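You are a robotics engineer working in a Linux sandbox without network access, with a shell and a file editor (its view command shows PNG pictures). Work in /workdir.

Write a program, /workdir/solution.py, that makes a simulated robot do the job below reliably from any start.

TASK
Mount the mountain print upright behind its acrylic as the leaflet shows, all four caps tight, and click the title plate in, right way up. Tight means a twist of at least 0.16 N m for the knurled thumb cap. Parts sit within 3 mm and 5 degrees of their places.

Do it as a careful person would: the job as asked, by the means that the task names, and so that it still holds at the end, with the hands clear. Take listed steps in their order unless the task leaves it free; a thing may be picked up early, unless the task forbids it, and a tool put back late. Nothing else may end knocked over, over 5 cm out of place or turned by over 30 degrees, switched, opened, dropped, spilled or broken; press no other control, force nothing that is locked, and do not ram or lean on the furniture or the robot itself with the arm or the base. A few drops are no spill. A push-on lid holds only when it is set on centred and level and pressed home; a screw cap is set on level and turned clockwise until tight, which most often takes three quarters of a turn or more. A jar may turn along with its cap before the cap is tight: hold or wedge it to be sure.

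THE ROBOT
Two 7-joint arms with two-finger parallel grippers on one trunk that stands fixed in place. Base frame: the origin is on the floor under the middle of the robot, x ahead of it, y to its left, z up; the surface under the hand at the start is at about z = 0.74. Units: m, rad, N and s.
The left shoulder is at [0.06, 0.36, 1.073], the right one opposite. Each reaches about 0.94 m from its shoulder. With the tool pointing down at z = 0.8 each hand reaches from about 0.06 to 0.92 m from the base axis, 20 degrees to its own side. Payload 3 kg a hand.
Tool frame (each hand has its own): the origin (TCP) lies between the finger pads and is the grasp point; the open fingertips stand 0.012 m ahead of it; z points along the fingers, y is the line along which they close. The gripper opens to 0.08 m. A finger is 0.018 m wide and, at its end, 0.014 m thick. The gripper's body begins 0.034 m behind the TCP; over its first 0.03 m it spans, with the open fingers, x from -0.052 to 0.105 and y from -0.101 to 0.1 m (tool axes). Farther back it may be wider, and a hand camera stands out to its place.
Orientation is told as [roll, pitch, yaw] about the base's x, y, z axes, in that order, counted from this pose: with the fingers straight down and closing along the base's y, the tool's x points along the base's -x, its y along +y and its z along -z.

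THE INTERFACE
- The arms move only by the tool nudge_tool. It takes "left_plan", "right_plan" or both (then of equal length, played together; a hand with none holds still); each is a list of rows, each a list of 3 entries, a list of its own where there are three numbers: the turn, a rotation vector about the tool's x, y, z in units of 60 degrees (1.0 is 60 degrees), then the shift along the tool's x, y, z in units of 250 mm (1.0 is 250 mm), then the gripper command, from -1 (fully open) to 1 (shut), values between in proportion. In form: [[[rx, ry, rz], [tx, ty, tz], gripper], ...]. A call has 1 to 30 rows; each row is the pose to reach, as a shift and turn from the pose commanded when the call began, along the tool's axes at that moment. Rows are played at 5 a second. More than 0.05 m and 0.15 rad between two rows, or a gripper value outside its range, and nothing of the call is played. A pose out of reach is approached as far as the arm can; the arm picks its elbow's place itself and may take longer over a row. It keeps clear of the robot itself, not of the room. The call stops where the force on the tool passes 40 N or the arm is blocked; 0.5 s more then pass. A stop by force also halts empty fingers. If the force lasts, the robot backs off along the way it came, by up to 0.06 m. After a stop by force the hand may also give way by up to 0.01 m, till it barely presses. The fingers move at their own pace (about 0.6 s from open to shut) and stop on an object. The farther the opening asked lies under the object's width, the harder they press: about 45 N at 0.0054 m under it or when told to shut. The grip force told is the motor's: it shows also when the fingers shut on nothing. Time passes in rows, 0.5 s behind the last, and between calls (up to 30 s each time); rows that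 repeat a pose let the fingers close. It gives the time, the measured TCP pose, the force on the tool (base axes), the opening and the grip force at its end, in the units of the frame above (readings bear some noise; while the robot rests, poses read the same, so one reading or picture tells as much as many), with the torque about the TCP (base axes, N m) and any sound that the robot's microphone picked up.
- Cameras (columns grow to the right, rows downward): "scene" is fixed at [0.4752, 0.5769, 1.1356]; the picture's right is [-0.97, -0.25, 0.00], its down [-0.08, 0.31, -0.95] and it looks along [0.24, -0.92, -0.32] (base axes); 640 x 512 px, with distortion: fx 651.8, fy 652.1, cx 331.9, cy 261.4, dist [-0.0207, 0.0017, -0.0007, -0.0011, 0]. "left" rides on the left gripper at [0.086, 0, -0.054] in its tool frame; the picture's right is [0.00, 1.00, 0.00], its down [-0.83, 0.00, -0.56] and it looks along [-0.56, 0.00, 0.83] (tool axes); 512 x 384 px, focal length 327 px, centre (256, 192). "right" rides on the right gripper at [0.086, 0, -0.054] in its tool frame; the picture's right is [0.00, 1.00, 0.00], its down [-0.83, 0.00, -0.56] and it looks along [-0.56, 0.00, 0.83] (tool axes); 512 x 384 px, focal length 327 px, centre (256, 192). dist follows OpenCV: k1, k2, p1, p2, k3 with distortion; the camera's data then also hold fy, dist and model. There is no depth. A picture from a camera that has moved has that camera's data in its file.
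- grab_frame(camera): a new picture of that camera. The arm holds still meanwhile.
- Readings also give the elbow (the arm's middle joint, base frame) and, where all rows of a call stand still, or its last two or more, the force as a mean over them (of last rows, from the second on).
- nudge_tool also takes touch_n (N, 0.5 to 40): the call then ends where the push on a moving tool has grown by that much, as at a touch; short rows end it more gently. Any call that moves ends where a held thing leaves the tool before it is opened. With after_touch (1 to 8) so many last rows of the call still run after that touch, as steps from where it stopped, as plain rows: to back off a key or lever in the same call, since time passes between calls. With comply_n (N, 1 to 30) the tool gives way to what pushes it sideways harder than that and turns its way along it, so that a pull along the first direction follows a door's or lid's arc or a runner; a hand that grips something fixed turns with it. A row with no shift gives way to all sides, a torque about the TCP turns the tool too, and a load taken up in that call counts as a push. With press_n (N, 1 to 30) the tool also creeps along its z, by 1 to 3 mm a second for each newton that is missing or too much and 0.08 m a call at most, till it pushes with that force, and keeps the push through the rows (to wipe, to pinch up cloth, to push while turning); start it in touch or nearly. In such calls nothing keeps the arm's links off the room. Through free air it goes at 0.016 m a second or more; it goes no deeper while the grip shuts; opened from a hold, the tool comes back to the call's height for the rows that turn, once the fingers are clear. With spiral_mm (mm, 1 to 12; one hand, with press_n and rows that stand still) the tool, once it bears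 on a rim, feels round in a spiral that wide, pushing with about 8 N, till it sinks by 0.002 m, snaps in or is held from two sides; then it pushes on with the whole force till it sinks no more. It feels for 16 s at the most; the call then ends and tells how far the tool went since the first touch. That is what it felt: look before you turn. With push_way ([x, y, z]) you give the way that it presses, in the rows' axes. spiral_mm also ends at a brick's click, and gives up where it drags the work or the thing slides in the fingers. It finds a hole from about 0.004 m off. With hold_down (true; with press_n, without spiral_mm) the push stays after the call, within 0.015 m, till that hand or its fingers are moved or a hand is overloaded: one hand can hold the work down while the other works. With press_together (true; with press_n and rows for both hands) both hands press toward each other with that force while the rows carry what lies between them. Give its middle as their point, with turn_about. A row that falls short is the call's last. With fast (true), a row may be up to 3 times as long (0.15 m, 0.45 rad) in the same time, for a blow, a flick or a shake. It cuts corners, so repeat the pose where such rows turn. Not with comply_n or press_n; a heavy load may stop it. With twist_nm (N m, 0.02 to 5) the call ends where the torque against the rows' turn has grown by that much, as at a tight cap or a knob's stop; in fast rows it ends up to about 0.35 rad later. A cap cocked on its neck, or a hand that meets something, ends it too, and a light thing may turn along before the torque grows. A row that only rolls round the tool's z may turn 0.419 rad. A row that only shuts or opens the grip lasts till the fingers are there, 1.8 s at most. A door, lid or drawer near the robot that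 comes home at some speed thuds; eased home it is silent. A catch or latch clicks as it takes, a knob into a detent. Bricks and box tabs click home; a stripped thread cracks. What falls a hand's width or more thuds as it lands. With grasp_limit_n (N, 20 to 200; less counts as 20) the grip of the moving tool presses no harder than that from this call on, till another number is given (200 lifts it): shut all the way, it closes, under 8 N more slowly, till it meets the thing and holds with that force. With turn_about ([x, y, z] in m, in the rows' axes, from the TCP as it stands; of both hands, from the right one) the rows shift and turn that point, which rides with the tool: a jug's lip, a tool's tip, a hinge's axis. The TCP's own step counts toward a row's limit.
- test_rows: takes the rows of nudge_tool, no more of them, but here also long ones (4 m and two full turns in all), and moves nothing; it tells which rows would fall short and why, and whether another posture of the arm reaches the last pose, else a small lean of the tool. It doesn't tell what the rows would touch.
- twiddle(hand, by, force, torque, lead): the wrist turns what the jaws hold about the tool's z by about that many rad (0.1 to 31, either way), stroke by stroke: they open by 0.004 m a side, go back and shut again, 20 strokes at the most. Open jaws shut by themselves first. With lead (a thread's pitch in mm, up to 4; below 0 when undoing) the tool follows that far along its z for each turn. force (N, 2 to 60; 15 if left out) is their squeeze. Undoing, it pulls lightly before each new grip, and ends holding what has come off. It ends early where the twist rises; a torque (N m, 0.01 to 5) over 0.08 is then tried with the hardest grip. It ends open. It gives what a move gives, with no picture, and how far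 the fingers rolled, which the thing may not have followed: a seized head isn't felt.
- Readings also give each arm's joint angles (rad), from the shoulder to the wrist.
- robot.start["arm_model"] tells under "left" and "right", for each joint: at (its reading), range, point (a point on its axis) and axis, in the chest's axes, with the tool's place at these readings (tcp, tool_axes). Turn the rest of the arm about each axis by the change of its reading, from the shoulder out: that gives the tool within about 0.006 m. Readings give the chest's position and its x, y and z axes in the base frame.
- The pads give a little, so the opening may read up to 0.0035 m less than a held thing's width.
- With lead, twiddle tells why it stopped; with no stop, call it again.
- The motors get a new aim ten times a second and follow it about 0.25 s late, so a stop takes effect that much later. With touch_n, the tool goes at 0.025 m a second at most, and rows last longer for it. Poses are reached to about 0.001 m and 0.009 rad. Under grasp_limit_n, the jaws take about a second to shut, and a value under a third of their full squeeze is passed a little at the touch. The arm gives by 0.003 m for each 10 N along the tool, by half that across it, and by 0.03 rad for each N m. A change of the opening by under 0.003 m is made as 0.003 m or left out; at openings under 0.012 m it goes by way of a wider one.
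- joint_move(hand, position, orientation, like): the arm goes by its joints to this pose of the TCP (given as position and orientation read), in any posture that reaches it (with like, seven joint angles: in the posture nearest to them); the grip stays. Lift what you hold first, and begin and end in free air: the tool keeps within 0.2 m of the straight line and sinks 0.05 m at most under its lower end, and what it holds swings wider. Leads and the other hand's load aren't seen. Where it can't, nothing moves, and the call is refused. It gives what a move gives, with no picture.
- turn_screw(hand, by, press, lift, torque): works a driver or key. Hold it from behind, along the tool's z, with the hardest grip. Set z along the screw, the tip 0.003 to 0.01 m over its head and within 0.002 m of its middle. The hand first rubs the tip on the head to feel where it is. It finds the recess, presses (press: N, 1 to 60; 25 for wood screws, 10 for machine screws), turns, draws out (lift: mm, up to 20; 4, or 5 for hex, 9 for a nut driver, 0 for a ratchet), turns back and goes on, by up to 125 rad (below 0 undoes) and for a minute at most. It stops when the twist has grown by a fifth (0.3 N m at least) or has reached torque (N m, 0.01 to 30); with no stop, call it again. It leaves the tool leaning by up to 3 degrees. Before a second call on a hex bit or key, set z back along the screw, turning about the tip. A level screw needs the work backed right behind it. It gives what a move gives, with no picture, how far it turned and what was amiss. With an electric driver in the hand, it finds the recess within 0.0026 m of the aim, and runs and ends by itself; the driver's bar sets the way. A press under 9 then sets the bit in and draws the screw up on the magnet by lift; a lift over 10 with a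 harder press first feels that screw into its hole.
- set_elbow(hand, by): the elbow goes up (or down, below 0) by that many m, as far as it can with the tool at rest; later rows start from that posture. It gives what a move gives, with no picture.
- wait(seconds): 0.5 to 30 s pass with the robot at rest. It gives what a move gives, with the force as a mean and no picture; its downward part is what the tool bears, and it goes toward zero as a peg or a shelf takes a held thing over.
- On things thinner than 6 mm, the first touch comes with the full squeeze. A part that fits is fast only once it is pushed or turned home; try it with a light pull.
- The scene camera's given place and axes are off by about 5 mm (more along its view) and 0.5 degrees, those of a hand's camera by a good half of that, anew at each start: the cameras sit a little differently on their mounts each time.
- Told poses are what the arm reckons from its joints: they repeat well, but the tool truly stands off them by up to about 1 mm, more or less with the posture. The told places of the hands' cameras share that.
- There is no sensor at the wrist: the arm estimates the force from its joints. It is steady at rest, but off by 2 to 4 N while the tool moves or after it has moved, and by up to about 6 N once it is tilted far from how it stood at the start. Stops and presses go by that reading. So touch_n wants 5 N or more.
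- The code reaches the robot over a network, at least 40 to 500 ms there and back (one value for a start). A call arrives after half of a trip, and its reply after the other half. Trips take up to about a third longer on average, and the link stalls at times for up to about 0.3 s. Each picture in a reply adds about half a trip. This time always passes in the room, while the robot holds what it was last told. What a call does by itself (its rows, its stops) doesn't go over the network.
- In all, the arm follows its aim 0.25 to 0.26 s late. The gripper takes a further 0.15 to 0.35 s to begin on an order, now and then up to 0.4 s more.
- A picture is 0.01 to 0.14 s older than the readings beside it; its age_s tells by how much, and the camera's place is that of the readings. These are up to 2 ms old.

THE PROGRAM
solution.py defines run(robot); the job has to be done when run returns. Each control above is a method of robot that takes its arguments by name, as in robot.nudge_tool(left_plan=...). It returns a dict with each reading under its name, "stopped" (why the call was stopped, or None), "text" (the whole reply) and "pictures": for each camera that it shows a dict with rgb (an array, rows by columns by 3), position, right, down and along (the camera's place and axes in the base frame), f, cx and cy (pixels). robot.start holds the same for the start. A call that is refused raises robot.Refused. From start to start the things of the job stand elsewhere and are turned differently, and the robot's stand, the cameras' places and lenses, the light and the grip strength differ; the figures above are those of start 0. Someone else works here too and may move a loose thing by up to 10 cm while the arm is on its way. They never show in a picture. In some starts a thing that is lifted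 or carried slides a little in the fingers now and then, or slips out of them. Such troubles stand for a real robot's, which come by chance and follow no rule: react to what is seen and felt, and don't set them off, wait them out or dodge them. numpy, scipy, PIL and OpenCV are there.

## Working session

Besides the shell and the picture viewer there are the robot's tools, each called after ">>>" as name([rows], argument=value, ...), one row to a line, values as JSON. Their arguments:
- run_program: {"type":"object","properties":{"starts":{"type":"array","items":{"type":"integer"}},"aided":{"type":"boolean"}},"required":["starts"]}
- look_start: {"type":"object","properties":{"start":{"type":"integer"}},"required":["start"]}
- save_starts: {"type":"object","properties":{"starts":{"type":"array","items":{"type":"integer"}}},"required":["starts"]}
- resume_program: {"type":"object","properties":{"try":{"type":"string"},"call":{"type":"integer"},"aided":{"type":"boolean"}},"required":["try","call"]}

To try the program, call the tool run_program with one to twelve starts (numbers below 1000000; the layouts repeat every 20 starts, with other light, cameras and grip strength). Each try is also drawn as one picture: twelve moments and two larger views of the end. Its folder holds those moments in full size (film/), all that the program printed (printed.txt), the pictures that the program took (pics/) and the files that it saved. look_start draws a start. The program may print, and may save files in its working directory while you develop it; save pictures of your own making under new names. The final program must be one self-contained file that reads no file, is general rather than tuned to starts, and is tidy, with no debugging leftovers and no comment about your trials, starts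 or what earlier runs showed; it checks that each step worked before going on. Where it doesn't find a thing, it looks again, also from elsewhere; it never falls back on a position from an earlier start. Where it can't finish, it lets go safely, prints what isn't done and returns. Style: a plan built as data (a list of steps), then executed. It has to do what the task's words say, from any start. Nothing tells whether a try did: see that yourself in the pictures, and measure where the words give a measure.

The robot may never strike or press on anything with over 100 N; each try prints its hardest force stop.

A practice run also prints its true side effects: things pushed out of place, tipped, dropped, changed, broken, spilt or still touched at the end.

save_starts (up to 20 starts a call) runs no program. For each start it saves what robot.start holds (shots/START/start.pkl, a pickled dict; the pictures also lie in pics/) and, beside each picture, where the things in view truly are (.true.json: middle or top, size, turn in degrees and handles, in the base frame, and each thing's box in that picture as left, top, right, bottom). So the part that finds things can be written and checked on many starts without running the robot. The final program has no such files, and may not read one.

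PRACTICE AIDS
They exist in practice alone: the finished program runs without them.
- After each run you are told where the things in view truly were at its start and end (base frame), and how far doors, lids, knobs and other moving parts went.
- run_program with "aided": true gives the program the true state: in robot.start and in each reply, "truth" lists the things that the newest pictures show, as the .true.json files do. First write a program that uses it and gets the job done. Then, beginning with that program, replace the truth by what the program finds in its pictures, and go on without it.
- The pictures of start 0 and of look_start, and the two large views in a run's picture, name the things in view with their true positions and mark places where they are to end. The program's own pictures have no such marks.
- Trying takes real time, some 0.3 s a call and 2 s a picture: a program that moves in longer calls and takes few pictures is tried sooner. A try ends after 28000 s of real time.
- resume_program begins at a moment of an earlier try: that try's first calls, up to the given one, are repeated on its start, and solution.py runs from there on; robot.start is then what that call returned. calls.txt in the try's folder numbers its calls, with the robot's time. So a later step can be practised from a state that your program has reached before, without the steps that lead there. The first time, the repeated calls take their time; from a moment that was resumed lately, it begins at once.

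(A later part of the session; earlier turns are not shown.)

```bash
cd /workdir && cat src/e_search.py src/f_bench.py
```

```text
# ---------------------------------------------------------------------------
# Searching a picture for small parts
# ---------------------------------------------------------------------------
DIRECTIONS, TILE, BORDER = 16, 32, 96


def edge_maps(view):
    """How clearly an edge crosses each pixel, per direction: as a fall in brightness, and as any change."""
    soft = cv2.GaussianBlur(view.rgb, (0, 0), 1.0)
    dx, dy = cv2.Sobel(soft, cv2.CV_32F, 1, 0) / 8, cv2.Sobel(soft, cv2.CV_32F, 0, 1) / 8
    total = np.sqrt(np.mean(dx ** 2 + dy ** 2, axis=2)) + 1e-3
    maps = np.zeros((2, DIRECTIONS) + total.shape, np.float32)
    for k in range(DIRECTIONS):
        angle = 2 * math.pi * k / DIRECTIONS
        slope = dx * math.cos(angle) + dy * math.sin(angle)
        for signed, strength in enumerate((np.sqrt(np.mean(slope ** 2, axis=2)), -slope.mean(axis=2))):
            clear = np.clip((strength - 0.8) / 2.4, 0, 1) * np.clip((strength / total - 0.75) / 0.2, 0, 1)
            maps[signed, k] = cv2.GaussianBlur(clear * view.free, (0, 0), 0.7)
    return np.pad(maps, ((0, 0), (0, 0), (BORDER, BORDER), (BORDER, BORDER)))


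def template(view, frame, outline_of):
    """An outline's points, their pixel places, and which of the edge maps each of them belongs in."""
    to_camera = inverse(view.camera) @ frame
    outline = outline_of(inverse(to_camera)[:3, 3])
    pixels, normals = edge_normals(view, to_camera, outline)
    brightness = outline[:, 9:].sum(axis=1)
    angles = np.arctan2(normals[:, 1], normals[:, 0]) + math.pi * (brightness < 0)
    bins = np.rint(angles / (2 * math.pi) * DIRECTIONS).astype(int) % DIRECTIONS
    return apply(frame, outline[:, :3]), pixels, (np.abs(brightness) > 0.5).astype(int), bins


def search(view, maps, place_of, outline_of, least):
    """Slide an upright part's outline over the picture. Gives (score, pixel of its middle) of good places.

    place_of(pixel) tells where the part's middle would be if it showed there, or None.
    """
    scores = np.zeros(view.free.shape, np.float32)
    for row in range(0, scores.shape[0] - TILE + 1, TILE):
        for column in range(0, scores.shape[1] - TILE + 1, TILE):
            middle = np.array([column, row]) + TILE // 2
            point = place_of(middle)
            if point is None or not 0.07 < apply(inverse(view.camera), point)[2] < 0.42:
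                continue
            _, pixels, kinds, bins = template(view, pose(point), outline_of)
            corners = np.clip(np.rint(pixels - middle), -BORDER, BORDER).astype(int) + [column + BORDER, row + BORDER]
            windows = [maps[kind, k, y:y + TILE, x:x + TILE] for kind, k, (x, y) in zip(kinds, bins, corners)]
            scores[row:row + TILE, column:column + TILE] = np.mean(windows, axis=0)
    rows, columns = np.nonzero((scores > least) & (scores == cv2.dilate(scores, np.ones((21, 21), np.uint8))))
    return [(float(scores[r, c]), np.array([c, r], float)) for r, c in zip(rows, columns)]


def sweep(views, frame, outline_of, reach, step, yaws):
    """The best of a grid of shifts and turns of a flat shape in its own plane, and its score."""
    steps = np.arange(-reach, reach + step / 2, step)
    shifts = np.stack(np.meshgrid(steps, steps, [0.0]), -1).reshape(-1, 3) @ frame[:3, :3].T
    turned = [frame @ pose(axes=about_z(yaw)) for yaw in yaws]
    scores = np.zeros((len(turned), len(shifts)))
    for view in views:
        maps = edge_maps(view)
        for row, candidate in zip(scores, turned):
            points, _, kinds, bins = template(view, candidate, outline_of)
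            pixels = np.rint(view.project(points[None] + shifts[:, None])) + BORDER
            x, y = np.clip(pixels, 0, np.array(maps.shape[:1:-1]) - 1).astype(int).transpose(2, 0, 1)
            row += maps[kinds, bins, y, x].mean(axis=1) / len(views)
    yaw, shift = np.unravel_index(scores.argmax(), scores.shape)
    return shifted(turned[yaw], shifts[shift]), float(scores.max())


def glints(view, level):
    """Bright colourless streaks as long as a lying barrel. Gives (pixel, direction) of each."""
    cell = 0.001
    steps = np.arange(-0.25, 0.25, cell)
    middle = pose(view.on_plane(view.centre, level))
    flat, shown = view.flatten(middle, steps, steps)
    plain = 1.5 * flat.min(axis=2) - 0.5 * flat.max(axis=2)
    raised = cv2.morphologyEx(plain, cv2.MORPH_TOPHAT, cv2.getStructuringElement(cv2.MORPH_ELLIPSE, (29, 29)))
    raised *= cv2.erode(shown.astype(np.uint8), np.ones((3, 3), np.uint8))
    strong = (raised > 22) & (raised > 0.4 * cv2.dilate(raised, np.ones((15, 15), np.uint8)))
    count, labels, stats, _ = cv2.connectedComponentsWithStats(cv2.dilate(strong.astype(np.uint8), np.ones((3, 3), np.uint8)))
    slopes = np.stack(np.gradient(plain), -1)
    found = []
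    for label in np.flatnonzero((stats[:, cv2.CC_STAT_AREA] > 60) & (stats[:, cv2.CC_STAT_AREA] < 600)):
        cells = np.argwhere((labels == label) & strong)
        inner = np.linalg.norm(cells - cells.mean(axis=0), axis=1) < 7
        inside, colour = slopes[tuple(cells[inner].T)], flat[tuple(cells.T)].sum(axis=0)
        if len(inside) < 12 or colour.min() < 0.75 * colour.max():
            continue
        spread, directions = np.linalg.eigh(inside.T @ inside)
        along, across = (cells @ directions).T * cell
        length = np.percentile(along, 98) - np.percentile(along, 2)
        if spread[0] < 0.25 * spread[1] and 0.015 < length < 0.025 and np.ptp(across) < 0.02:
            centre = directions @ [(along.max() + along.min()) / 2, across.mean()] + steps[0]
            found.append((view.project(apply(middle, np.append(centre, 0))), np.append(directions[:, 0], 0)))
    return found


def blobs(view, level, is_wanted, cell, span):
    """Patches of a colour on a level plane. Gives (frame with x along the short side, sizes, filled share)."""
    steps = np.arange(-span, span, cell)
    middle = pose(view.on_plane(view.centre, level))
    flat, shown = view.flatten(middle, steps, steps)
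    hue, saturation, value = cv2.cvtColor(flat / 255, cv2.COLOR_RGB2HSV).transpose(2, 0, 1)
    mask = cv2.morphologyEx((is_wanted(hue, saturation, value) & shown).astype(np.uint8), cv2.MORPH_OPEN, np.ones((3, 3), np.uint8))
    found = []
    for contour in cv2.findContours(mask, cv2.RETR_EXTERNAL, cv2.CHAIN_APPROX_NONE)[0]:
        centre, sizes, yaw = cv2.minAreaRect(np.ascontiguousarray(contour[:, 0, ::-1]))
        frame = middle @ pose(np.append(np.array(centre) * cell + steps[0], 0), about_z(yaw + 90 * (sizes[0] > sizes[1])))
        found.append((frame, np.sort(sizes) * cell, cv2.contourArea(contour) / max(sizes[0] * sizes[1], 1)))
    return found


# ---------------------------------------------------------------------------
# What is known about the bench, and how much room a hand has on it
# ---------------------------------------------------------------------------
class Block:
    """An obstacle with a rounded outline that reaches down from the top face in which its frame lies."""

    def __init__(self, frame, half=(0.0, 0.0), radius=0.0):
        self.back, self.half, self.radius = inverse(frame), np.array(half), radius

    def beside(self, points):
        """Distance from the outline, seen from above (below 0: inside)."""
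        over = np.abs(apply(self.back, points)[..., :2]) - self.half
        return np.linalg.norm(np.maximum(over, 0), axis=-1) + np.minimum(over.max(axis=-1), 0) - self.radius

    def gaps(self, points):
        beside, above = self.beside(points), points @ self.back[2, :3] + self.back[2, 3]
        return np.where((beside > 0) & (above > 0), np.hypot(beside, above), np.maximum(beside, above))


class Part:
    """A part of the kit. Barrels and caps have their frame in the middle, flat parts in the top face."""

    SIZES = {"barrel": (BARREL_RADIUS, BARREL_HEIGHT), "cap": (CAP_RADIUS, CAP_HEIGHT)}

    def __init__(self, kind, frame):
        self.kind, self.frame = kind, frame

    @property
    def point(self):
        return self.frame[:3, 3]

    @property
    def upright(self):
        return self.frame[2, 2] > 0.7

    def block(self):
        if self.kind not in self.SIZES:
            return Block(self.frame, TITLE_HALF if self.kind == "title" else SHEET_HALF)
        radius, length = self.SIZES[self.kind]
        if self.upright:
            return Block(pose(self.point + UP * length / 2), radius=radius)
        axis = self.frame[:3, 2]
        return Block(pose(self.point + UP * radius, np.c_[axis, np.cross(UP, axis), UP]), (length / 2, radius))


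def box_points(xs, ys, zs, spacing):
    """Points on the faces of a box."""
    axes = [np.linspace(low, high, math.ceil(abs(high - low) / spacing) + 1) for low, high in (xs, ys, zs)]
    grid = np.stack(np.meshgrid(*axes, indexing="ij"), -1)
    face = np.ones(grid.shape[:3], bool)
    face[1:-1, 1:-1, 1:-1] = False
    return grid[face]


def hand_points(opening):
    """Points on the hand in the tool's frame, each with the extra room that it wants."""
    fingers = [box_points((-0.009, 0.009), (side * opening / 2, side * (opening / 2 + thick)), zs, 0.005)
               for side in (-1, 1) for thick, zs in ((0.015, (0.004, 0.012)), (0.019, (-0.010, 0.0)), (0.027, (-0.034, -0.014)))]
    body = [box_points((-0.020, 0.020), (-0.101, 0.101), (-0.046, -0.034), 0.008),
            box_points((-0.032, 0.032), (-0.101, 0.101), (-0.100, -0.056), 0.012),
            box_points((-0.052, -0.032), (-0.030, 0.030), (-0.090, -0.045), 0.010),
            box_points((0.072, 0.112), (-0.018, 0.018), (-0.086, -0.045), 0.008),
            box_points((-0.055, 0.055), (-0.055, 0.055), (-0.260, -0.130), 0.030)]
    fingers, body = np.vstack(fingers), np.vstack(body)
    return np.vstack([fingers, body]), np.r_[np.zeros(len(fingers)), np.full(len(body), 0.003)]


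class Bench:
    """The work board with its panel, and the parts that have been seen on it."""

    def __init__(self, panel, wood_hue):
        self.panel, self.wood_hue = panel, wood_hue
        self.loose, self.mounted = [], []

    def frame(self, x, y, z=0.0):
        return self.panel @ pose((x, y, z))

    def point(self, x, y, z=0.0):
        return apply(self.panel, (x, y, z))

    @property
    def plinth(self):
        return Block(self.panel, PANEL_HALF)

    @property
    def board(self):
        return Block(self.frame(*BOARD_MIDDLE, MAT), BOARD_HALF)

    def floors(self):
        """The surfaces that things can stand on, from the top one down."""
        return [self.plinth, self.board, Block(self.frame(0, 0, TABLE), (2.0, 2.0))]

    def sheets(self):
        return [part for part in self.loose + self.mounted if part.kind in SHEETS]

    def jig(self):
        """Studs, corner brackets, title holder, pegs, sheet rests, and a keep-out slope toward the leaflet."""
        signs = (-1, 1)
        blocks = [Block(self.frame(*stud, STUD_HEIGHT), radius=STUD_RADIUS) for stud in STUDS]
        blocks += [Block(self.frame(0.108 * i, 0.1085 * j, MAT + 0.011), (0.016, 0.016)) for i in signs for j in signs]
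        blocks += [Block(self.frame(-0.155, 0, MAT + 0.010), TITLE_HALF)]
        blocks += [Block(self.frame(-0.130, y, MAT + 0.008), radius=0.0025) for y in (0.20, 0.26, 0.32, 0.38)]
        blocks += [Block(self.frame(RESTS[0], RESTS[1] * i + 0.04 * j, REST_TOP), (REST_HALF, 0.005)) for i in signs for j in signs]
        blocks += [Block(self.frame(0.465 + 0.02 * k, 0, TABLE + 0.035 * (k + 1)), (0.3, 0.6)) for k in range(8)]
        return blocks

    def obstacles(self, but=None):
        return self.jig() + [part.block() for part in self.loose + self.mounted if part is not but]

    def floor_under(self, point):
        return next(-floor.back[2, 3] for floor in self.floors() if floor.beside(point) < 0.001 or floor.half[0] > 1)

    def clearance(self, tool, opening, but=None):
        """The least gap between the hand at this pose and everything else."""
        points, extra = hand_points(opening)
        points = apply(tool, points)
        low = points[:, 2] < self.panel[2, 3] + STUD_HEIGHT + 0.02
        low |= apply(inverse(self.panel), points)[:, 0] > BOARD_MIDDLE[0] + BOARD_HALF[0]
        if not low.any():
            return 0.02
        points, extra = points[low], extra[low]
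        floors = min(np.min(floor.gaps(points) - extra) for floor in self.floors())
        return min([floors + 0.002] + [np.min(block.gaps(points) - extra) for block in self.obstacles(but)])

    def hidden(self, point, eye, but=None, margin=0.0):
        """Whether something stands between the eye and a point."""
        ray = point + np.linspace(0, 0.09, 31)[:, None] * unit(eye - point)
        return any(block.gaps(ray).min() < margin for block in self.obstacles(but) + [self.plinth])

    def near(self, point, reach):
        return [part for part in self.loose if np.linalg.norm((part.point - point)[:2]) < reach]

    def nearest(self, kind, point, reach=np.inf):
        parts = [part for part in self.near(point, reach) if part.kind == kind]
        return min(parts, key=lambda part: np.linalg.norm(part.point - point), default=None)
```

```bash
cd /workdir && cat src/g_finders.py src/h_hands.py
```

```text
# ---------------------------------------------------------------------------
# Finding the panel and the parts
# ---------------------------------------------------------------------------
WORK_HEIGHT = 0.767
LEVEL_SHIFT = [0.004, 0.004, 0, 0, 0, 0]
# Ink in the upper and the lower half of "HIGH PASS AT DAWN", millimetre by millimetre.
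LETTERING = ("046574655444566610486556347637730046567621575536659897469741",
             "147575766576676610584478766855752458767401575767977884245841")
TOP_OUTLINES = {"barrel": barrel_top_outline, "cap": cap_top_outline}


def is_wood(hue, saturation, value):
    return (hue > 10) & (hue < 48) & (saturation > 0.3) & (value > 0.15)


def find_panel(view):
    """The panel's rough frame and the hue of its wood, or None."""
    for frame, sizes, filled in blobs(view, UP * WORK_HEIGHT, is_wood, 0.002, 0.5):
        if filled < 0.7 or sizes[0] < 0.2 or sizes[1] > 0.29:
            continue
        guesses = [sweep([view], frame @ pose(axes=about_z(90 * k)), panel_outline, 0.021, 0.0015, (-3, -1.5, 0, 1.5, 3))[0] for k in range(4)]
        fits = [fit([view], guess, [0.005, 0.005, 0.008, 0.01, 0.01, 0.03], panel_outline, (8, 4, 3, 2, 2)) for guess in guesses]
        panel, share = max(fits, key=lambda found: found[1])
        if share > 0.65:
            steps = np.linspace(-0.09, 0.09, 20)
            colour = np.median(view.flatten(panel, steps, steps)[0], axis=(0, 1))[None, None] / 255
            return pose(panel[:3, 3], about_z(heading(panel))), float(cv2.cvtColor(colour, cv2.COLOR_RGB2HSV)[0, 0, 0])
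    return None


def calibrate(views, panel, panel_spread, outline_of=panel_outline):
    """Fit the camera's mount, and within panel_spread the panel, to several views. Gives the panel and the shares."""
    mount = views[0].mount
    cameras = [view.camera for view in views]

    def placed(values, index):
        return inverse(varied(cameras[index], values[:6])) @ varied(panel, values[6:])

    values, shares = solve(views, placed, [0.004] * 3 + [0.008] * 3 + list(panel_spread), outline_of, (16, 10, 6, 4, 3, 2, 2))
    mount.error = varied(mount.error, values[:6])
    return varied(panel, values[6:]), shares


def standing_places(bench, view, pixel, height):
    """Where a point at some height over its floor can be, if it shows at this pixel."""
    places = []
    for floor in bench.floors():
        point = view.on_plane(pixel, UP * (height - floor.back[2, 3]))
        if abs(bench.floor_under(point) + height - point[2]) < 0.001 and bench.board.beside(point) < 0.15:
            places.append(point)
    return places


def find_standing(bench, view):
    """The barrels and caps that stand upright in a view."""
    maps, found = edge_maps(view), []
    for kind, outline_of in TOP_OUTLINES.items():
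        length = Part.SIZES[kind][1]

        def place_of(pixel):
            return next(iter(standing_places(bench, view, pixel, length / 2)), None)

        for _, pixel in search(view, maps, place_of, outline_of, 0.62):
            middle = place_of(pixel)
            if middle is None:
                continue
            top = view.project(middle + UP * length / 2)
            fits = [fit([view], pose(point - UP * length / 2), LEVEL_SHIFT, outline_of, (3, 2, 2))
                    for point in standing_places(bench, view, top, length)]
            frame, share = max(fits, key=lambda found: found[1] - size_error(view, found[0], outline_of), default=(None, 0))
            if share > 0.7:
                found.append(Part(kind, frame))
    return found


def size_error(view, frame, outline_of):
    """Mean pixels by which an outline misses the edges."""
    to_camera = inverse(view.camera) @ frame
    misses = Match(view, to_camera, outline_of(inverse(to_camera)[:3, 3]), 3).misses(to_camera)
    return float(np.median(np.abs(misses))) if len(misses) else 3.0


def find_lying(bench, view, standing):
    """The barrels that lie on their side in a view."""
    found, eye = [], view.camera[:3, 3]
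    others = bench.jig() + [part.block() for part in standing + bench.mounted + bench.loose if part.upright]
    for pixel, axis in glints(view, bench.point(0, 0, TABLE + 2 * BARREL_RADIUS)):
        for top in standing_places(bench, view, pixel, 1.85 * BARREL_RADIUS)[-1:]:
            ray = top + np.linspace(-0.012, 0.06, 30)[:, None] * unit(eye - top)
            if min(block.gaps(ray).min() for block in others) < 0.001 or np.linalg.norm(eye - top) > 0.4:
                continue
            guess = pose(top - UP * 0.85 * BARREL_RADIUS, np.c_[UP, np.cross(axis, UP), axis])
            fits = [fit([view], varied(guess, [0, aside, 0, 0, 0, 0]), [0, 0.002, 0.002, 0.02, 0, 0], barrel_outline, (4, 3, 2, 2), 1.2)
                    for aside in (-0.005, -0.0025, 0, 0.0025, 0.005)]
            frame, share = max(fits, key=lambda found: found[1])
            if share > 0.4:
                found.append(Part("barrel", frame))
    return found


def find_title(bench, view):
    """The title plate, laid level where its gold label shows, or None."""
    def is_gold(hue, saturation, value):
        return (hue > bench.wood_hue + 8) & (hue < 68) & (saturation > 0.3) & (value > 0.25)

    for frame, sizes, filled in blobs(view, bench.point(0, 0, MAT + TITLE_HEIGHT + TITLE_PINS), is_gold, 0.001, 0.3):
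        if filled > 0.6 and 0.005 < sizes[0] < 0.026 and 0.052 < sizes[1] < 0.09:
            if apply(inverse(bench.panel), frame[:3, 3])[0] < BOARD_MIDDLE[0] + BOARD_HALF[0]:
                return Part("title", frame)
    return None


def fit_title(bench, views):
    """The title plate's frame from close views on several sides, with x toward the top of its lettering, or None."""
    sightings = [(view, part.frame) for view in views for part in [find_title(bench, view)] if part]
    if len(sightings) < 2:
        return None
    rays = [unit(frame[:3, 3] - view.camera[:3, 3]) for view, frame in sightings]
    across = [np.eye(3) - np.outer(ray, ray) + 1e-3 * np.eye(3) for ray in rays]
    middle = np.linalg.solve(sum(across), sum(matrix @ frame[:3, 3] for matrix, (_, frame) in zip(across, sightings)))
    guesses = [pose(middle, sightings[0][1][:3, :3] @ about_y(roll) @ about_x(pitch)) for roll in (0, -35, 35) for pitch in (0, -10, 10)]
    fits = [fit(views, guess, [0.004] * 3 + [0.15, 0.3, 0.1], label_outline, (10, 6, 4, 3, 2, 2)) for guess in guesses]
    frame, share = max(fits, key=lambda found: found[1])
    turned = frame @ pose(axes=about_z(180))
    lead = sum(lettering_match(view, frame) - lettering_match(view, turned) for view in views) / len(views)
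    debug('title', share, lead, [round(lettering_match(v, frame if lead > 0 else turned), 2) for v in views])
    if share < 0.7 or abs(lead) < 0.1:
        return None
    return frame if lead > 0 else turned


def lettering_match(view, frame):
    """How well the ink on the label agrees with its words, read in this frame."""
    flat, _ = view.flatten(frame, 0.001875 - 0.00025 * np.arange(16), 0.029875 - 0.00025 * np.arange(240), view.rgb)
    ink = -flat[..., :2].reshape(2, 8, 60, 4, 2).mean(axis=(1, 3, 4))
    expected = np.array([[float(digit) for digit in row] for row in LETTERING])
    detail = [(rows - cv2.blur(rows, (9, 1)))[:, 2:-2].ravel() for rows in (ink.astype(float), expected)]
    return float(np.corrcoef(*detail)[0, 1])


def observe(bench, view):
    """Bring the list of small loose parts up to date with a view."""
    eye = view.camera[:3, 3]
    taken = bench.jig()[:len(STUDS)] + [part.block() for part in bench.sheets() + bench.mounted]
    title = find_title(bench, view)
    found = [part for part in find_standing(bench, view) if min(block.beside(part.point) for block in taken) > 0.003]
    found += [title] if title else []
    found += find_lying(bench, view, found)
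    for part in list(bench.loose):
        if part.kind in SHEETS:
            continue
        rim = part.point + ring(UP * 0.008, 0.04 if part.kind == "title" else 0.016, ANY_COLOUR, 8)[:, :3]
        in_plain_view = (np.linalg.norm(eye - part.point) < 0.26 and view.shows(view.project(rim)).all()
                         and not bench.hidden(part.point + UP * 0.01, eye, part, 0.002))
        seen_again = any(np.linalg.norm((new.point - part.point)[:2]) < 0.015 for new in found)
        if in_plain_view or seen_again or (title and part.kind == "title"):
            bench.loose.remove(part)
    bench.loose += found


def find_sheet(views, guess):
    """The frame of a sheet that lies level near the guess, or None."""
    frame, _ = sweep(views, guess, sheet_outline, 0.036, 0.0015, np.arange(-12, 13, 1.5))
    frame, share = fit(views, frame, [0.003, 0.003, 0, 0, 0, 0.03], sheet_outline, (4, 3, 2, 2), 1.2)
    return frame if share > 0.5 else None


def picture_colours(view, frame):
    """How blue a sheet's picture area is, and how much lighter its upper part is than its lower one."""
    flat, shown = view.flatten(frame, np.linspace(-0.055, 0.055, 24), np.linspace(-0.06, 0.06, 24))
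    blue = (flat[..., 2] - flat[..., 0]) / (flat.sum(axis=2) + 1)
    lower, upper = (np.sum((flat.mean(axis=2) * shown)[rows]) / max(shown[rows].sum(), 1) for rows in (np.s_[:8], np.s_[-8:]))
    return float(np.mean(blue[shown])), float(upper - lower)


# ---------------------------------------------------------------------------
# Getting about, looking and choosing poses
# ---------------------------------------------------------------------------
FARTHEST_PANEL = (0.78, -0.32, WORK_HEIGHT)
RACK_CORNER = (-0.635, -0.218, 0.0)
TRAVEL_HEIGHT, CARRY_HEIGHT = 0.12, 0.07
WANTED_ROOM = 0.005
TOUCH = 7
OVERVIEWS = ((0.58, -0.36), (0.58, -0.10), (0.55, -0.60), (0.40, -0.36), (0.50, 0.12), (0.38, -0.08))
CALIBRATION_VIEWS = ((0, 10, 0.29), (-70, 0, 0.23), (0, 0, 0.20), (80, 0, 0.23), (160, 25, 0.28))
SURVEY = ((-0.15, -0.33), (0.03, -0.30), (-0.15, -0.10), (-0.15, 0.13), (0.05, 0.16), (0.05, 0.37), (-0.13, 0.39))
WIDER_SURVEY = ((-0.25, 0.42), (-0.25, 0.15), (-0.25, -0.12), (-0.25, -0.38), (-0.05, -0.47), (0.09, -0.17),
                (0.0, 0.0), (0.12, 0.25), (0.02, 0.50))
WATCH_POSTS = ((0.08, 0.27, 0.16), (0.0, 0.27, 0.23), (0.02, 0.19, 0.28))
PARKING = {"left": pose((0.30, 0.20, 1.10), hand_axes(20)), "right": pose((0.50, -0.45, 1.05), hand_axes(0))}


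class Hands:
    """The two arms at the bench. The right one works; the left one lends its camera and fetches what only it can reach."""

    def __init__(self, robot):
        self.right, self.left = Arm(robot, "right"), Arm(robot, "left")
        self.arm, self.load = self.right, None
        self.bench, self.watch_posts = None, []

    @property
    def panel(self):
        return self.bench.panel if self.bench else pose(FARTHEST_PANEL)

    @property
    def rack(self):
        """The near corner of the shelf rack that stands beside the right elbow."""
        return apply(self.panel, RACK_CORNER)

    def raised(self, tool):
        return shifted(tool, UP * max(0.0, self.panel[2, 3] + TRAVEL_HEIGHT - tool[2, 3]))

    def travel(self, target, opening=None, step=0.03):
        """Go up, across and down to a pose."""
        arm = self.arm
        if np.linalg.norm((target - arm.tool)[:2, 3]) > 0.012 or np.linalg.norm((target - arm.tool)[:3, :3]) > 0.15:
            if distance(arm.tool, self.raised(arm.tool)) > 0.005:
                arm.go(self.raised(arm.tool), step=step)
            arm.swing_to(self.raised(target), self.rack)
        arm.go(target, opening=opening, step=step)

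    def carry(self, target):
        """Take a held part to a pose, low and around the loose sheets, so that a slip would do little harm."""
        arm, bench = self.arm, self.bench
        start, end = (shifted(tool, UP * max(0.0, self.panel[2, 3] + CARRY_HEIGHT - tool[2, 3])) for tool in (arm.tool, target))
        (x, y, z), (_, last_y, _) = apply(inverse(self.panel), [start[:3, 3], end[:3, 3]])
        lane, gate = -PANEL_HALF[0], math.copysign(min(abs(y), PANEL_HALF[1] + 0.03), y)
        routes = [[start] + [pose(bench.point(*corner, z), start[:3, :3]) for corner in corners] + [end]
                  for corners in ([], [(x, gate)], [(lane, y), (lane, gate)], [(lane, y), (lane, last_y)])]
        sheets = [part.block() for part in bench.loose if part.kind in SHEETS]

        def price(route):
            legs = [np.linspace(a[:3, 3], b[:3, 3], 20) for a, b in zip(route, route[1:])]
            over = [np.mean([min([1.0] + [sheet.beside(point) for sheet in sheets]) < 0.015 for point in leg]) for leg in legs]
            return sum(np.linalg.norm(leg[-1] - leg[0]) * (1 + 20 * share) for leg, share in zip(legs, over))

        route = min(routes, key=price) + [target]
        if arm.follows(route, self.rack) and min(bench.clearance(tool, arm.opening) for tool in arm.route(route[:-1])[1:]) > -0.001:
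            arm.go(*route, step=0.02)
        else:
            debug('HIGH CARRY')
            self.travel(target, step=0.02)

    def park(self, arm):
        if distance(arm.tool, self.raised(arm.tool)) > 0.005:
            arm.go(self.raised(arm.tool))
        if distance(arm.tool, PARKING[arm.side]) > 0.02:
            arm.swing_to(PARKING[arm.side], self.rack)

    def work_with(self, arm):
        """Make one arm the working one, with the other out of its way."""
        self.park(self.left if arm is self.right else self.right)
        self.arm = arm

    def strain(self, tool):
        """A price for poses near the end of the arm's reach or the wrist's range, and for turning the hand."""
        wound = self.arm.winding(tool)[1]
        return (max(0.0, self.arm.stretch(tool) - 0.69) / 0.015 + max(0.0, abs(wound) - 115) / 30
                + abs(wound - self.arm.winding(self.arm.tool)[1]) / 360)

    def choose(self, options, opening, but=None, least_room=0.0003):
        """The best of (price, pose) options that the arm reaches from above with room for the hand, or None."""
        queue = [(price + self.strain(tool), False, index) for index, (price, tool) in enumerate(options) if self.arm.within_range(tool)]
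        heapq.heapify(queue)
        trials = 60
        while queue and trials:
            price, has_room, index = heapq.heappop(queue)
            tool = options[index][1]
            if has_room:
                trials -= 1
                if self.arm.reaches(self.raised(tool), tool, self.rack):
                    return tool
            else:
                room = self.bench.clearance(tool, opening, but)
                if room > least_room:
                    heapq.heappush(queue, (price + 4 * max(0.0, 1 - room / WANTED_ROOM), True, index))
        return None

    def look_at(self, point, span, but=None, yaw=0, opening=FULL_OPENING):
        """A picture of a point from the steepest side on which nothing hides it."""
        options = []
        for turned in range(-90, 181, 30):
            for lean in (0, 12, 24):
                tool = looking_at(point, hand_axes(turned, lean), span)
                eye = apply(tool, CAMERA_IN_TOOL[:3, 3])
                rim = point + ring(np.zeros(3), 0.011, ANY_COLOUR, 6)[:, :3]
                hidden = np.mean([self.bench.hidden(place, eye, but) for place in rim]) if self.arm.within_range(tool) else 1
                options.append((abs(wrapped(turned - yaw)) / 90 + abs(lean - 12) / 24 + 6 * hidden, tool))
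        tool = self.choose(options, opening, least_room=0.012)
        if tool is None:
            return None
        self.travel(tool, opening)
        return self.arm.look()

    def survey_view(self, x, y):
        tool = looking_at(self.bench.point(x, y, MAT), hand_axes(0, 8), 0.29)
        for _ in range(20):
            if self.arm.stretch(tool) > WRIST_REACH - 0.02:
                tool = shifted(tool, 0.01 * unit(self.arm.shoulder - tool[:3, 3]) * [1, 1, 0])
        self.travel(tool, FULL_OPENING, step=0.04)
        return self.arm.look()

    def panel_view(self, yaw, lean, span):
        self.travel(looking_at(self.bench.point(-0.03, 0), hand_axes(yaw, lean), span), FULL_OPENING)
        return self.arm.look()

    def find_bench(self):
        """Find the panel, and learn from several sides where it is and how the camera sits."""
        for x, y in OVERVIEWS:
            self.travel(pose((x, y, WORK_HEIGHT + 0.36), hand_axes(0, 12)), FULL_OPENING)
            found = find_panel(self.arm.look())
            if found:
                break
        else:
            raise Trouble("the panel was not found")
        self.bench, views = Bench(*found), []
        for view in CALIBRATION_VIEWS:
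            views.append(self.panel_view(*view))
            self.bench.panel, shares = calibrate(views, self.bench.panel, [0.008] * 3 + [0, 0, 0.03])
        if np.median(shares) < 0.6:
            raise Trouble("the panel was not seen clearly enough to work on")
        rise = self.feel_height(self.bench.frame(-0.03, 0)) - self.bench.panel[2, 3]
        if abs(rise) > 0.008:
            raise Trouble("the panel is not where it was seen")
        self.arm.mount.error[:3, 3] -= rise * CAMERA_IN_TOOL[2, :3]
        self.bench.panel, _ = calibrate(views, shifted(self.bench.panel, UP * rise), [0.004, 0.004, 0, 0, 0, 0.02])

    def watch(self):
        """Pictures of the panel from the left hand's camera."""
        views = []
        for place in self.watch_posts:
            self.left.swing_to(place, self.rack)
            self.left.settle(place, 0.001)
            views.append(self.left.look())
        return views

    def brief_left(self):
        """Learn how the left camera sits, at the places from which it will watch the sheets."""
        target = self.bench.point(*SHEET_SEAT, STUD_HEIGHT)
        self.watch_posts = []
        for post in WATCH_POSTS:
            eye = self.bench.point(*post)
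            while self.left.stretch(camera_pose(eye, target)) > WRIST_REACH - 0.02:
                eye += 0.005 * unit(self.left.shoulder - eye)
            self.watch_posts.append(camera_pose(eye, target))
        self.survey_view(*SURVEY[1])
        _, shares = calibrate(self.watch(), self.bench.panel, [0] * 6)
        debug('left', np.array(shares))
        if np.median(shares) < 0.5:
            raise Mishap("the left camera does not see the panel clearly")

    def refresh_panel(self):
        """Measure the panel again; it has a little play on the board."""
        views = [self.panel_view(*view) for view in (CALIBRATION_VIEWS[0], CALIBRATION_VIEWS[-1])]
        panel, share = fit(views, self.bench.panel, [0.003, 0.003, 0, 0, 0, 0.02], covered_panel_outline, (10, 6, 3, 2, 2))
        debug('refresh', (panel - self.bench.panel)[:2, 3] * 1000, round(heading(panel) - heading(self.bench.panel), 2), round(share, 2))
        if share < 0.5:
            raise Trouble("the panel is no longer where it was")
        self.bench.panel = panel

    def feel_height(self, place, above=0.012):
        """The height of the surface at a place, felt with the shut fingers."""
        tips = pose(place[:3, 3] + UP * FINGER_TIP, hand_axes(heading(place)))
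        self.travel(shifted(tips, UP * above), SHUT)
        if not self.arm.move(shifted(tips, -UP * 0.012), step=0.002, touch_n=TOUCH):
            raise Trouble("the fingers met nothing where a surface should be")
        height = self.arm.tool[2, 3] - FINGER_TIP
        self.arm.move(shifted(tips, UP * above))
        return height

    def take_stock(self):
        """Note where the sheets and the small parts lie."""
        views = [self.survey_view(x, y) for x, y in SURVEY]
        for side in (1, -1):
            guess = self.bench.frame(RESTS[0], side * RESTS[1], REST_TOP + SHEET_THICK)
            view = min(views, key=lambda seen: np.linalg.norm(seen.project(guess[:3, 3]) - seen.centre))
            frame = find_sheet([view], guess)
            frame = guess if frame is None else frame
            self.bench.loose.append(Part("print" if picture_colours(view, frame)[0] > 0.12 else "acrylic", frame))
        for view in views:
            observe(self.bench, view)

    def locate(self, kind, near):
        """A loose part of this kind, freshly seen from close by."""
        places = iter(SURVEY + WIDER_SURVEY)
        for _ in range(40):
            part = self.bench.nearest(kind, near)
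            if part is None:
                place = next(places, None)
                if place is None:
                    break
                observe(self.bench, self.survey_view(*place))
                continue
            for yaw in (0, 90):
                view = self.look_at(part.point + UP * 0.008, 0.19, part, yaw)
                if view is not None:
                    observe(self.bench, view)
                    seen = self.bench.nearest(kind, part.point, 0.03)
                    if seen is not None and seen is not part:
                        return seen
            if part in self.bench.loose:
                self.bench.loose.remove(part)
        raise Trouble(f"no loose {kind} was found")
```

```bash
cd /workdir && cat src/i_parts.py src/j_studs.py
```

```text
# ---------------------------------------------------------------------------
# Taking small parts and putting them down
# ---------------------------------------------------------------------------
HOVER = 0.035
TITLE_BITE = 0.0065
TITLE_REST_HEIGHT, TITLE_REST_ROLL = 0.0145, 34


class Load:
    """A part between the pads: its frame in the tool's, and its width along the closing line."""

    def __init__(self, kind, frame, width):
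        self.kind, self.frame, self.width = kind, frame, width


def pad_depth(lean):
    """How far the lowest corner of a leaning pad is under the TCP."""
    return FINGER_TIP * math.cos(rad(lean)) + 0.009 * abs(math.sin(rad(lean)))


def upright_grasps(part, leans):
    """Ways to take a standing barrel or cap by its wall."""
    length = Part.SIZES[part.kind][1]
    options = []
    for yaw in range(-180, 180, 15):
        for lean in leans:
            height = max(length - 0.003, pad_depth(lean) + 0.003) - length / 2
            for aside in (0, -0.003, 0.003) if part.kind == "barrel" else (0,):
                back = (height - length / 4) * math.tan(rad(lean))
                place = part.point + UP * height + about_z(yaw) @ [aside + back, 0, 0]
                options.append((abs(lean) / 15 + abs(aside) / 0.004, pose(place, hand_axes(yaw, lean))))
    return options


def lying_grasps(part):
    """Ways to take a lying barrel across its wall; those that allow standing it up come first."""
    pad = np.array([(x, 0, z) for x in np.linspace(-0.009, 0.009, 19) for z in np.linspace(-0.006, FINGER_TIP, 19)])
    options = []
    for yaw in math.degrees(math.atan2(part.frame[1, 2], part.frame[0, 2])) + np.array([0, 180]):
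        for lean in (-24, -20, -10, 0, 10, 20, 30, 40, 45):
            axes = hand_axes(yaw, lean)
            points = pad @ axes.T
            touching = points[np.abs(points[:, 2] - points[:, 2].min() - (BARREL_RADIUS - 0.0025)) < 0.001]
            price = 0 if lean < -15 else 0.5 if lean > 35 else 5 + abs(lean) / 30
            options.append((price, pose(part.point - touching.mean(axis=0), axes)))
    return options


def title_grasps(part, yaws):
    """Ways to take the title plate: by its ends with yaws of 0 and 180, by its long sides with 90 and -90."""
    options = []
    for yaw in yaws:
        for lean in (0, -10, 10, -20, 20, -35, 35):
            height = pad_depth(lean) - TITLE_BITE
            place = UP * height + about_z(yaw) @ [(height + TITLE_BITE / 2) * math.tan(rad(lean)), 0, 0]
            options.append((abs(lean) / 10, part.frame @ pose(place, hand_axes(yaw, lean))))
    return options


def sight(view, part):
    """Where a part is, by a picture from just above it."""
    if part.kind == "title":
        frame, share = fit([view], part.frame, [0.002, 0.002, 0, 0, 0, 0.03], label_outline, (8, 4, 3, 2))
    elif part.upright:
        frame, share = fit([view], part.frame, LEVEL_SHIFT, TOP_OUTLINES[part.kind], (8, 4, 3, 2))
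    else:
        frame, share = fit([view], part.frame, [0, 0.002, 0.002, 0.02, 0, 0], barrel_outline, (8, 4, 3, 2), 1.2)
    debug('   sight', (frame - part.frame)[:3, 3] * 1000, round(share, 2))
    if share < (0.55 if part.upright else 0.25):
        raise Mishap(f"the {part.kind} is not where it was seen")
    return frame


def way_out(bench, part):
    """A small step away from whatever stands right beside a part."""
    steps = [np.zeros(3)] + list(ring(np.zeros(3), 0.006, ANY_COLOUR, 8)[:, :3])
    blocks = bench.obstacles(part)
    top = part.point + UP * BARREL_HEIGHT / 2
    return max(steps, key=lambda step: min([0.016] + [block.gaps(top + step) for block in blocks]))


def choose_grasp(hands, part, options, width):
    """A grasp and the opening to approach it with."""
    for spare in (0.016, 0.008):
        opening = min(width + spare, FULL_OPENING)
        grasp = hands.choose(options, opening, part)
        if grasp is not None:
            return grasp, opening
    raise NoRoom(f"there is no room to grasp a {part.kind}")


def take(hands, part, options, width):
    """Grasp a loose part and lift it."""
    arm, bench = hands.arm, hands.bench
    grasp, opening = choose_grasp(hands, part, options, width)
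    hover = shifted(grasp, UP * HOVER)
    hands.travel(hover, opening)
    arm.settle(hover, 0.001)
    frame = sight(arm.look(), part)
    grasp, part.frame = frame @ inverse(part.frame) @ grasp, frame
    if arm.move(shifted(grasp, UP * (HOVER - 0.005)), grasp, step=0.006, touch_n=TOUCH + 3):
        raise Mishap(f"the fingers met something on the way to the {part.kind}")
    arm.settle(grasp)
    arm.grip(SHUT, grasp_limit_n=200)
    if not arm.holds(width):
        raise Mishap(f"the fingers did not close properly on the {part.kind}")
    hands.load = Load(part.kind, inverse(arm.tool) @ frame, width)
    hands.load.frame[1, 3] = 0
    bench.loose.remove(part)
    arm.move(shifted(hover, way_out(bench, part) * (part.kind != "title")), step=0.008)
    check_load(hands)


def check_load(hands):
    if not hands.arm.holds(hands.load.width):
        raise Mishap(f"the {hands.load.kind} slipped out of the fingers")


def measure_load(hands, view):
    """See how the part sits between the pads, in case it has slid."""
    load = hands.load
    check_load(hands)
    outline_of = {"barrel": barrel_outline, "cap": held_cap_outline, "title": label_outline}[load.kind]
    expected = view.tool @ load.frame
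    along_pads = pose(expected[:3, 3], view.tool[:3, :3])
    to_camera, offset = inverse(view.camera), inverse(along_pads) @ expected
    best = 0.0
    for slide in (0.0, 0.003, 0.006):
        start = varied(along_pads, [0, 0, slide, 0, 0, 0])
        change, shares = solve([view], lambda values, _: to_camera @ varied(start, values) @ offset,
                               [0.001, 0.0005, 0.002, 0, 0.08, 0], outline_of, (12, 8, 5, 3, 2, 2))
        if shares[0] > best + 0.05:
            best, seen = shares[0], varied(start, change) @ offset
    if best < 0.5:
        debug('   in hand unseen', best)
        raise Mishap(f"the {load.kind} does not sit properly in the fingers")
    debug('   in hand', (inverse(view.tool) @ seen - load.frame)[:3, 3] * 1000, round(angle_between(seen[:3, 2], expected[:3, 2]), 1), round(best, 2))
    if distance(seen, expected) > 0.0018 or angle_between(seen[:3, 2], expected[:3, 2]) > (1.5 if load.kind == "title" else 4):
        debug('   SLID')
        load.frame = inverse(view.tool) @ seen
        load.frame[1, 3] = 0


def let_go(hands, rise=HOVER):
    arm = hands.arm
    opening, hands.load = min(arm.opening + 0.013, FULL_OPENING), None
    arm.grip(opening)
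    arm.move(shifted(arm.tool, UP * rise), step=0.012)


def placings(target, held, yaws=range(-180, 180, 15)):
    """Poses that bring a held part to the target frame, turned about the vertical."""
    return [(0.0, shifted(pose(axes=about_z(yaw)) @ pose(axes=target[:3, :3]) @ inverse(held), target[:3, 3])) for yaw in yaws]


def lean_price(tool):
    """Steep hands are the easiest on the wrist, and forward ones bring it near its straight pose."""
    return angle_between(tool[:3, 2], -UP) / 40 + 2 * max(0.0, tool[0, 2])


def stances(load):
    """Ways to leave a held part on a spot, as (price, pose of the tool relative to the spot)."""
    if load.kind == "title":
        rests = [pose(UP * TITLE_REST_HEIGHT, about_y(-TITLE_REST_ROLL) @ about_z(end)) for end in (0, 180)]
        return [(lean_price(tool), tool) for rest in rests for _, tool in placings(rest, load.frame, (0, -30, 30))]
    radius, length = Part.SIZES[load.kind]
    axis = load.frame[:3, 2] * (1 if load.frame[2, 2] < 0 else -1)
    held = pose(load.frame[:3, 3], np.c_[np.cross([0, 1, 0], axis), [0, 1, 0], axis])
    options = []
    for price, tilt in ((0, 0), (1, 12), (1, -12), (2, 24), (2, -24), (9, 90), (9, -90)):
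        rise = length / 2 * math.cos(rad(tilt)) + radius * abs(math.sin(rad(tilt))) + 0.001
        options += [(price + lean_price(tool), tool) for _, tool in placings(pose(UP * rise, about_y(tilt)), held, range(-180, 180, 30))]
    return options


def put_down(hands):
    """Set the held part on a free spot of the mat, upright if the hand has room for that."""
    arm, bench, load = hands.arm, hands.bench, hands.load
    spots = [bench.point(x, y, MAT) for x in np.arange(-0.15, -0.05, 0.02) for y in np.arange(-0.37, 0.40, 0.03)]
    blocks = bench.obstacles() + [bench.plinth]
    wanted = 0.065 if load.kind == "title" else 0.05
    prices = [np.linalg.norm((spot - arm.tool[:3, 3])[:2]) / 0.2 - 80 * min([wanted] + [block.beside(spot) for block in blocks])
              for spot in spots]
    options = [(price + prices[index], shifted(tool, spots[index])) for index in np.argsort(prices)[:10] for price, tool in stances(load)]
    tool = hands.choose(options, min(load.width + 0.012, FULL_OPENING), least_room=0.002)
    if tool is None:
        raise NoRoom(f"there is no room to put a {load.kind} down")
    hands.carry(shifted(tool, UP * 0.02))
    arm.move(tool, step=0.005, touch_n=TOUCH)
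    bench.loose.append(Part(load.kind, pose((arm.tool @ load.frame)[:3, 3])))
    let_go(hands)


def recover(hands):
    """Get the working hand empty and clear again, and look for what it has lost."""
    arm, load = hands.arm, hands.load
    if load and arm.holds(load.width):
        arm.move(shifted(arm.tool, UP * 0.02), step=0.005)
        put_down(hands)
        return
    place = arm.tool[:3, 3]
    let_go(hands)
    if load:
        view = hands.look_at(np.append(place[:2], hands.panel[2, 3]), 0.25)
        if view is not None:
            observe(hands.bench, view)


# ---------------------------------------------------------------------------
# Barrels and caps on the studs
# ---------------------------------------------------------------------------
THREAD_PITCH, THREAD_LENGTH = 0.001, 0.004
SLIPPING_GRIP, TEST_GRIP, TEST_TWIST = 28, 36, 0.26
BARREL_LEANS = (0, -10, 10, -20, 20, 30, 40)


def onto_stud(hands, stud, bottom, slack):
    """Lower the held barrel or cap on a stud, until its bottom is within slack of a height over the panel."""
    arm, bench, load = hands.arm, hands.bench, hands.load
    target = bench.frame(*stud, bottom + Part.SIZES[load.kind][1] / 2)
    clear = UP * (STUD_HEIGHT - bottom)
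    tool = hands.choose(placings(target, load.frame), load.width + 0.012, least_room=-0.004)
    if tool is None:
        raise NoRoom("a stud is out of reach")
    target = tool @ load.frame
    hands.carry(shifted(tool, clear + UP * 0.016))
    arm.settle(shifted(tool, clear + UP * 0.013))
    view = arm.look()
    measure_load(hands, view)
    if load.kind == "barrel":
        foot, share = fit([view], bench.frame(*stud), LEVEL_SHIFT, stud_outline, (10, 6, 3, 2, 2))
        debug('   stud', (foot[:3, 3] - bench.point(*stud))[:2] * 1000, round(share, 2))
        target = shifted(target, (foot[:3, 3] - bench.point(*stud)) * (share > 0.5))
    tool = target @ inverse(load.frame)
    arm.move(shifted(tool, clear + UP * 0.003), twist=0.05)
    arm.settle(shifted(tool, clear + UP * 0.003), 0.0002)
    arm.move(tool, step=0.0025, touch_n=TOUCH + 3)
    debug('   down', (arm.tool - tool)[:3, 3] * 1000)
    if arm.tool[2, 3] - tool[2, 3] > slack:
        arm.play([arm.aim] * 3, press_n=8, spiral_mm=3, push_way=(arm.tool[:3, :3].T @ -UP).tolist())
        arm.move(shifted(arm.tool, UP * (tool[2, 3] - arm.tool[2, 3])), step=0.0025, touch_n=TOUCH + 3)
        debug('   SPIRAL', (arm.tool - tool)[:3, 3] * 1000)
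    check_load(hands)
    if arm.tool[2, 3] - tool[2, 3] > slack:
        arm.move(shifted(arm.tool, clear + UP * 0.01), step=0.005)
        raise Mishap(f"the {load.kind} did not go onto its stud")


def barrel_is_on(hands, stud):
    """Whether a barrel is seen on this stud, down on the panel."""
    seat = hands.bench.frame(*stud, BARREL_HEIGHT / 2)
    view = hands.look_at(seat[:3, 3], 0.17)
    if view is None:
        raise NoRoom("a stud cannot be looked at")
    frame, share = fit([view], seat, [0.001, 0.001, 0.001, 0, 0, 0], seated_barrel_outline, (5, 3, 2))
    debug('   seen', round(distance(frame, seat) * 1000, 1), round(share, 2))
    return share > 0.55 and distance(frame, seat) < 0.004


def take_barrel(hands, part):
    take(hands, part, upright_grasps(part, BARREL_LEANS) if part.upright else lying_grasps(part), 2 * BARREL_RADIUS)


def fetch_barrel(hands, near):
    """Get a barrel upright into the right hand. One that lies, or that only the left hand reaches, is first set down anew."""
    for _ in range(5):
        part = hands.locate("barrel", near)
        debug('barrel', apply(inverse(hands.panel), part.point), part.upright)
        try:
            take_barrel(hands, part)
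        except NoRoom:
            debug('LEFT HAND')
            hands.work_with(hands.left)
            take_barrel(hands, part)
        if part.upright and hands.arm is hands.right:
            return
        put_down(hands)
        hands.work_with(hands.right)
    raise Mishap("a barrel could not be stood up")


def mount_barrel(hands, stud):
    bench = hands.bench
    if not barrel_is_on(hands, stud):
        fetch_barrel(hands, bench.point(*stud))
        onto_stud(hands, stud, 0.001, 0.005)
        let_go(hands)
        if not barrel_is_on(hands, stud):
            raise Mishap("a barrel is not down on its stud")
    bench.mounted.append(Part("barrel", bench.frame(*stud, BARREL_HEIGHT / 2)))


def cap_gap(hands, stud):
    """How far a cap on this stud is felt to stand above the acrylic (well below 0: the stud is bare)."""
    seat = hands.bench.frame(*stud, STACK_TOP + CAP_HEIGHT)
    gap = hands.feel_height(seat, 0.016) - seat[2, 3]
    debug('   gap', round(gap * 1000, 1))
    return gap


def twist_cap(arm, grasp, grip, twist, step):
    """Turn the cap with a fresh grip, for 25 steps or till the twist has grown by that much. Returns the degrees turned."""
    opening = 2 * CAP_RADIUS + 0.011
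    arm.go(grasp, opening=opening, twist=0.14)
    arm.grip(SHUT, grasp_limit_n=grip)
    if not arm.holds(2 * CAP_RADIUS):
        raise Mishap("the cap is no longer on its stud")
    start = arm.winding(arm.tool)[1]
    arm.play([varied(arm.aim, [0, 0, 0, 0, 0, step * k]) for k in range(1, 26)], twist_nm=twist)
    turned = start - arm.winding(arm.tool)[1]
    debug('   twist', round(turned))
    arm.grip(opening)
    return turned


def screw_down(hands, stud, gap):
    """Spin a cap down its thread, tighten it till the pads slip, and test it with two fresh grips."""
    arm = hands.arm
    seated = Part("cap", hands.bench.frame(*stud, STACK_TOP + CAP_HEIGHT / 2))
    options = [(abs(arm.winding(tool)[1] - 100) / 10, tool) for _, tool in upright_grasps(seated, (0,))]
    grasp = hands.choose(options, 2 * CAP_RADIUS + 0.012, least_room=-0.004)
    if grasp is None:
        raise NoRoom("a cap is out of reach")
    if hands.load is None:
        hands.travel(shifted(grasp, UP * 0.025), 2 * CAP_RADIUS + 0.016)
        arm.move(shifted(grasp, UP * max(gap, 0.0)), step=0.004, touch_n=TOUCH + 3)
    hands.load = None
    angle = 2 * math.pi * (gap / THREAD_PITCH + 0.8)
    for _ in range(4):
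        if angle > 1:
            angle = arm.twiddle(min(angle, 31.0), THREAD_PITCH) + max(0.0, angle - 31.0)
    for _ in range(5):
        twist_cap(arm, grasp, SLIPPING_GRIP, 3 * TEST_TWIST, 0.14)
        if all(twist_cap(arm, grasp, TEST_GRIP, TEST_TWIST, 0.05) < 20 for _ in range(2)):
            let_go(hands)
            return
    raise Mishap("a cap did not get tight")


def unscrew(hands, stud, gap):
    """Take a cap that has jammed off its stud again."""
    arm = hands.arm
    cap = Part("cap", hands.bench.frame(*stud, STACK_TOP + CAP_HEIGHT / 2 + gap))
    grasp, opening = choose_grasp(hands, cap, upright_grasps(cap, (0,)), 2 * CAP_RADIUS)
    hands.travel(shifted(grasp, UP * 0.025), opening)
    arm.move(grasp, step=0.004, touch_n=TOUCH + 3)
    arm.grip(SHUT, grasp_limit_n=200)
    arm.play([varied(arm.aim, [0, 0, 0, 0, 0, -0.05 * k]) for k in range(1, 13)])
    for _ in range(3):
        arm.twiddle(-18.0, THREAD_PITCH)
        if arm.holds(2 * CAP_RADIUS):
            arm.grip(SHUT)
            hands.load = Load("cap", inverse(grasp) @ cap.frame, 2 * CAP_RADIUS)
            return
    raise Trouble("a cap is stuck on its stud")


def mount_cap(hands, stud):
    bench = hands.bench
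    hands.refresh_panel()
    gap = cap_gap(hands, stud)
    if gap < -0.0025:
        part = hands.locate("cap", bench.point(*stud))
        take(hands, part, upright_grasps(part, (0, 10, -10)), 2 * CAP_RADIUS)
        onto_stud(hands, stud, STACK_TOP + THREAD_LENGTH - 0.002, 0.0045)
        gap = THREAD_LENGTH
    for _ in range(3):
        screw_down(hands, stud, gap)
        before, gap = gap, cap_gap(hands, stud)
        if abs(gap) < 0.00055:
            bench.mounted.append(Part("cap", bench.frame(*stud, STACK_TOP + CAP_HEIGHT / 2)))
            return
        if gap < 0 or gap > before - 0.0003:
            break
    if gap > 0.001:
        unscrew(hands, stud, gap)
    raise Mishap("a cap is not down on the acrylic")
```

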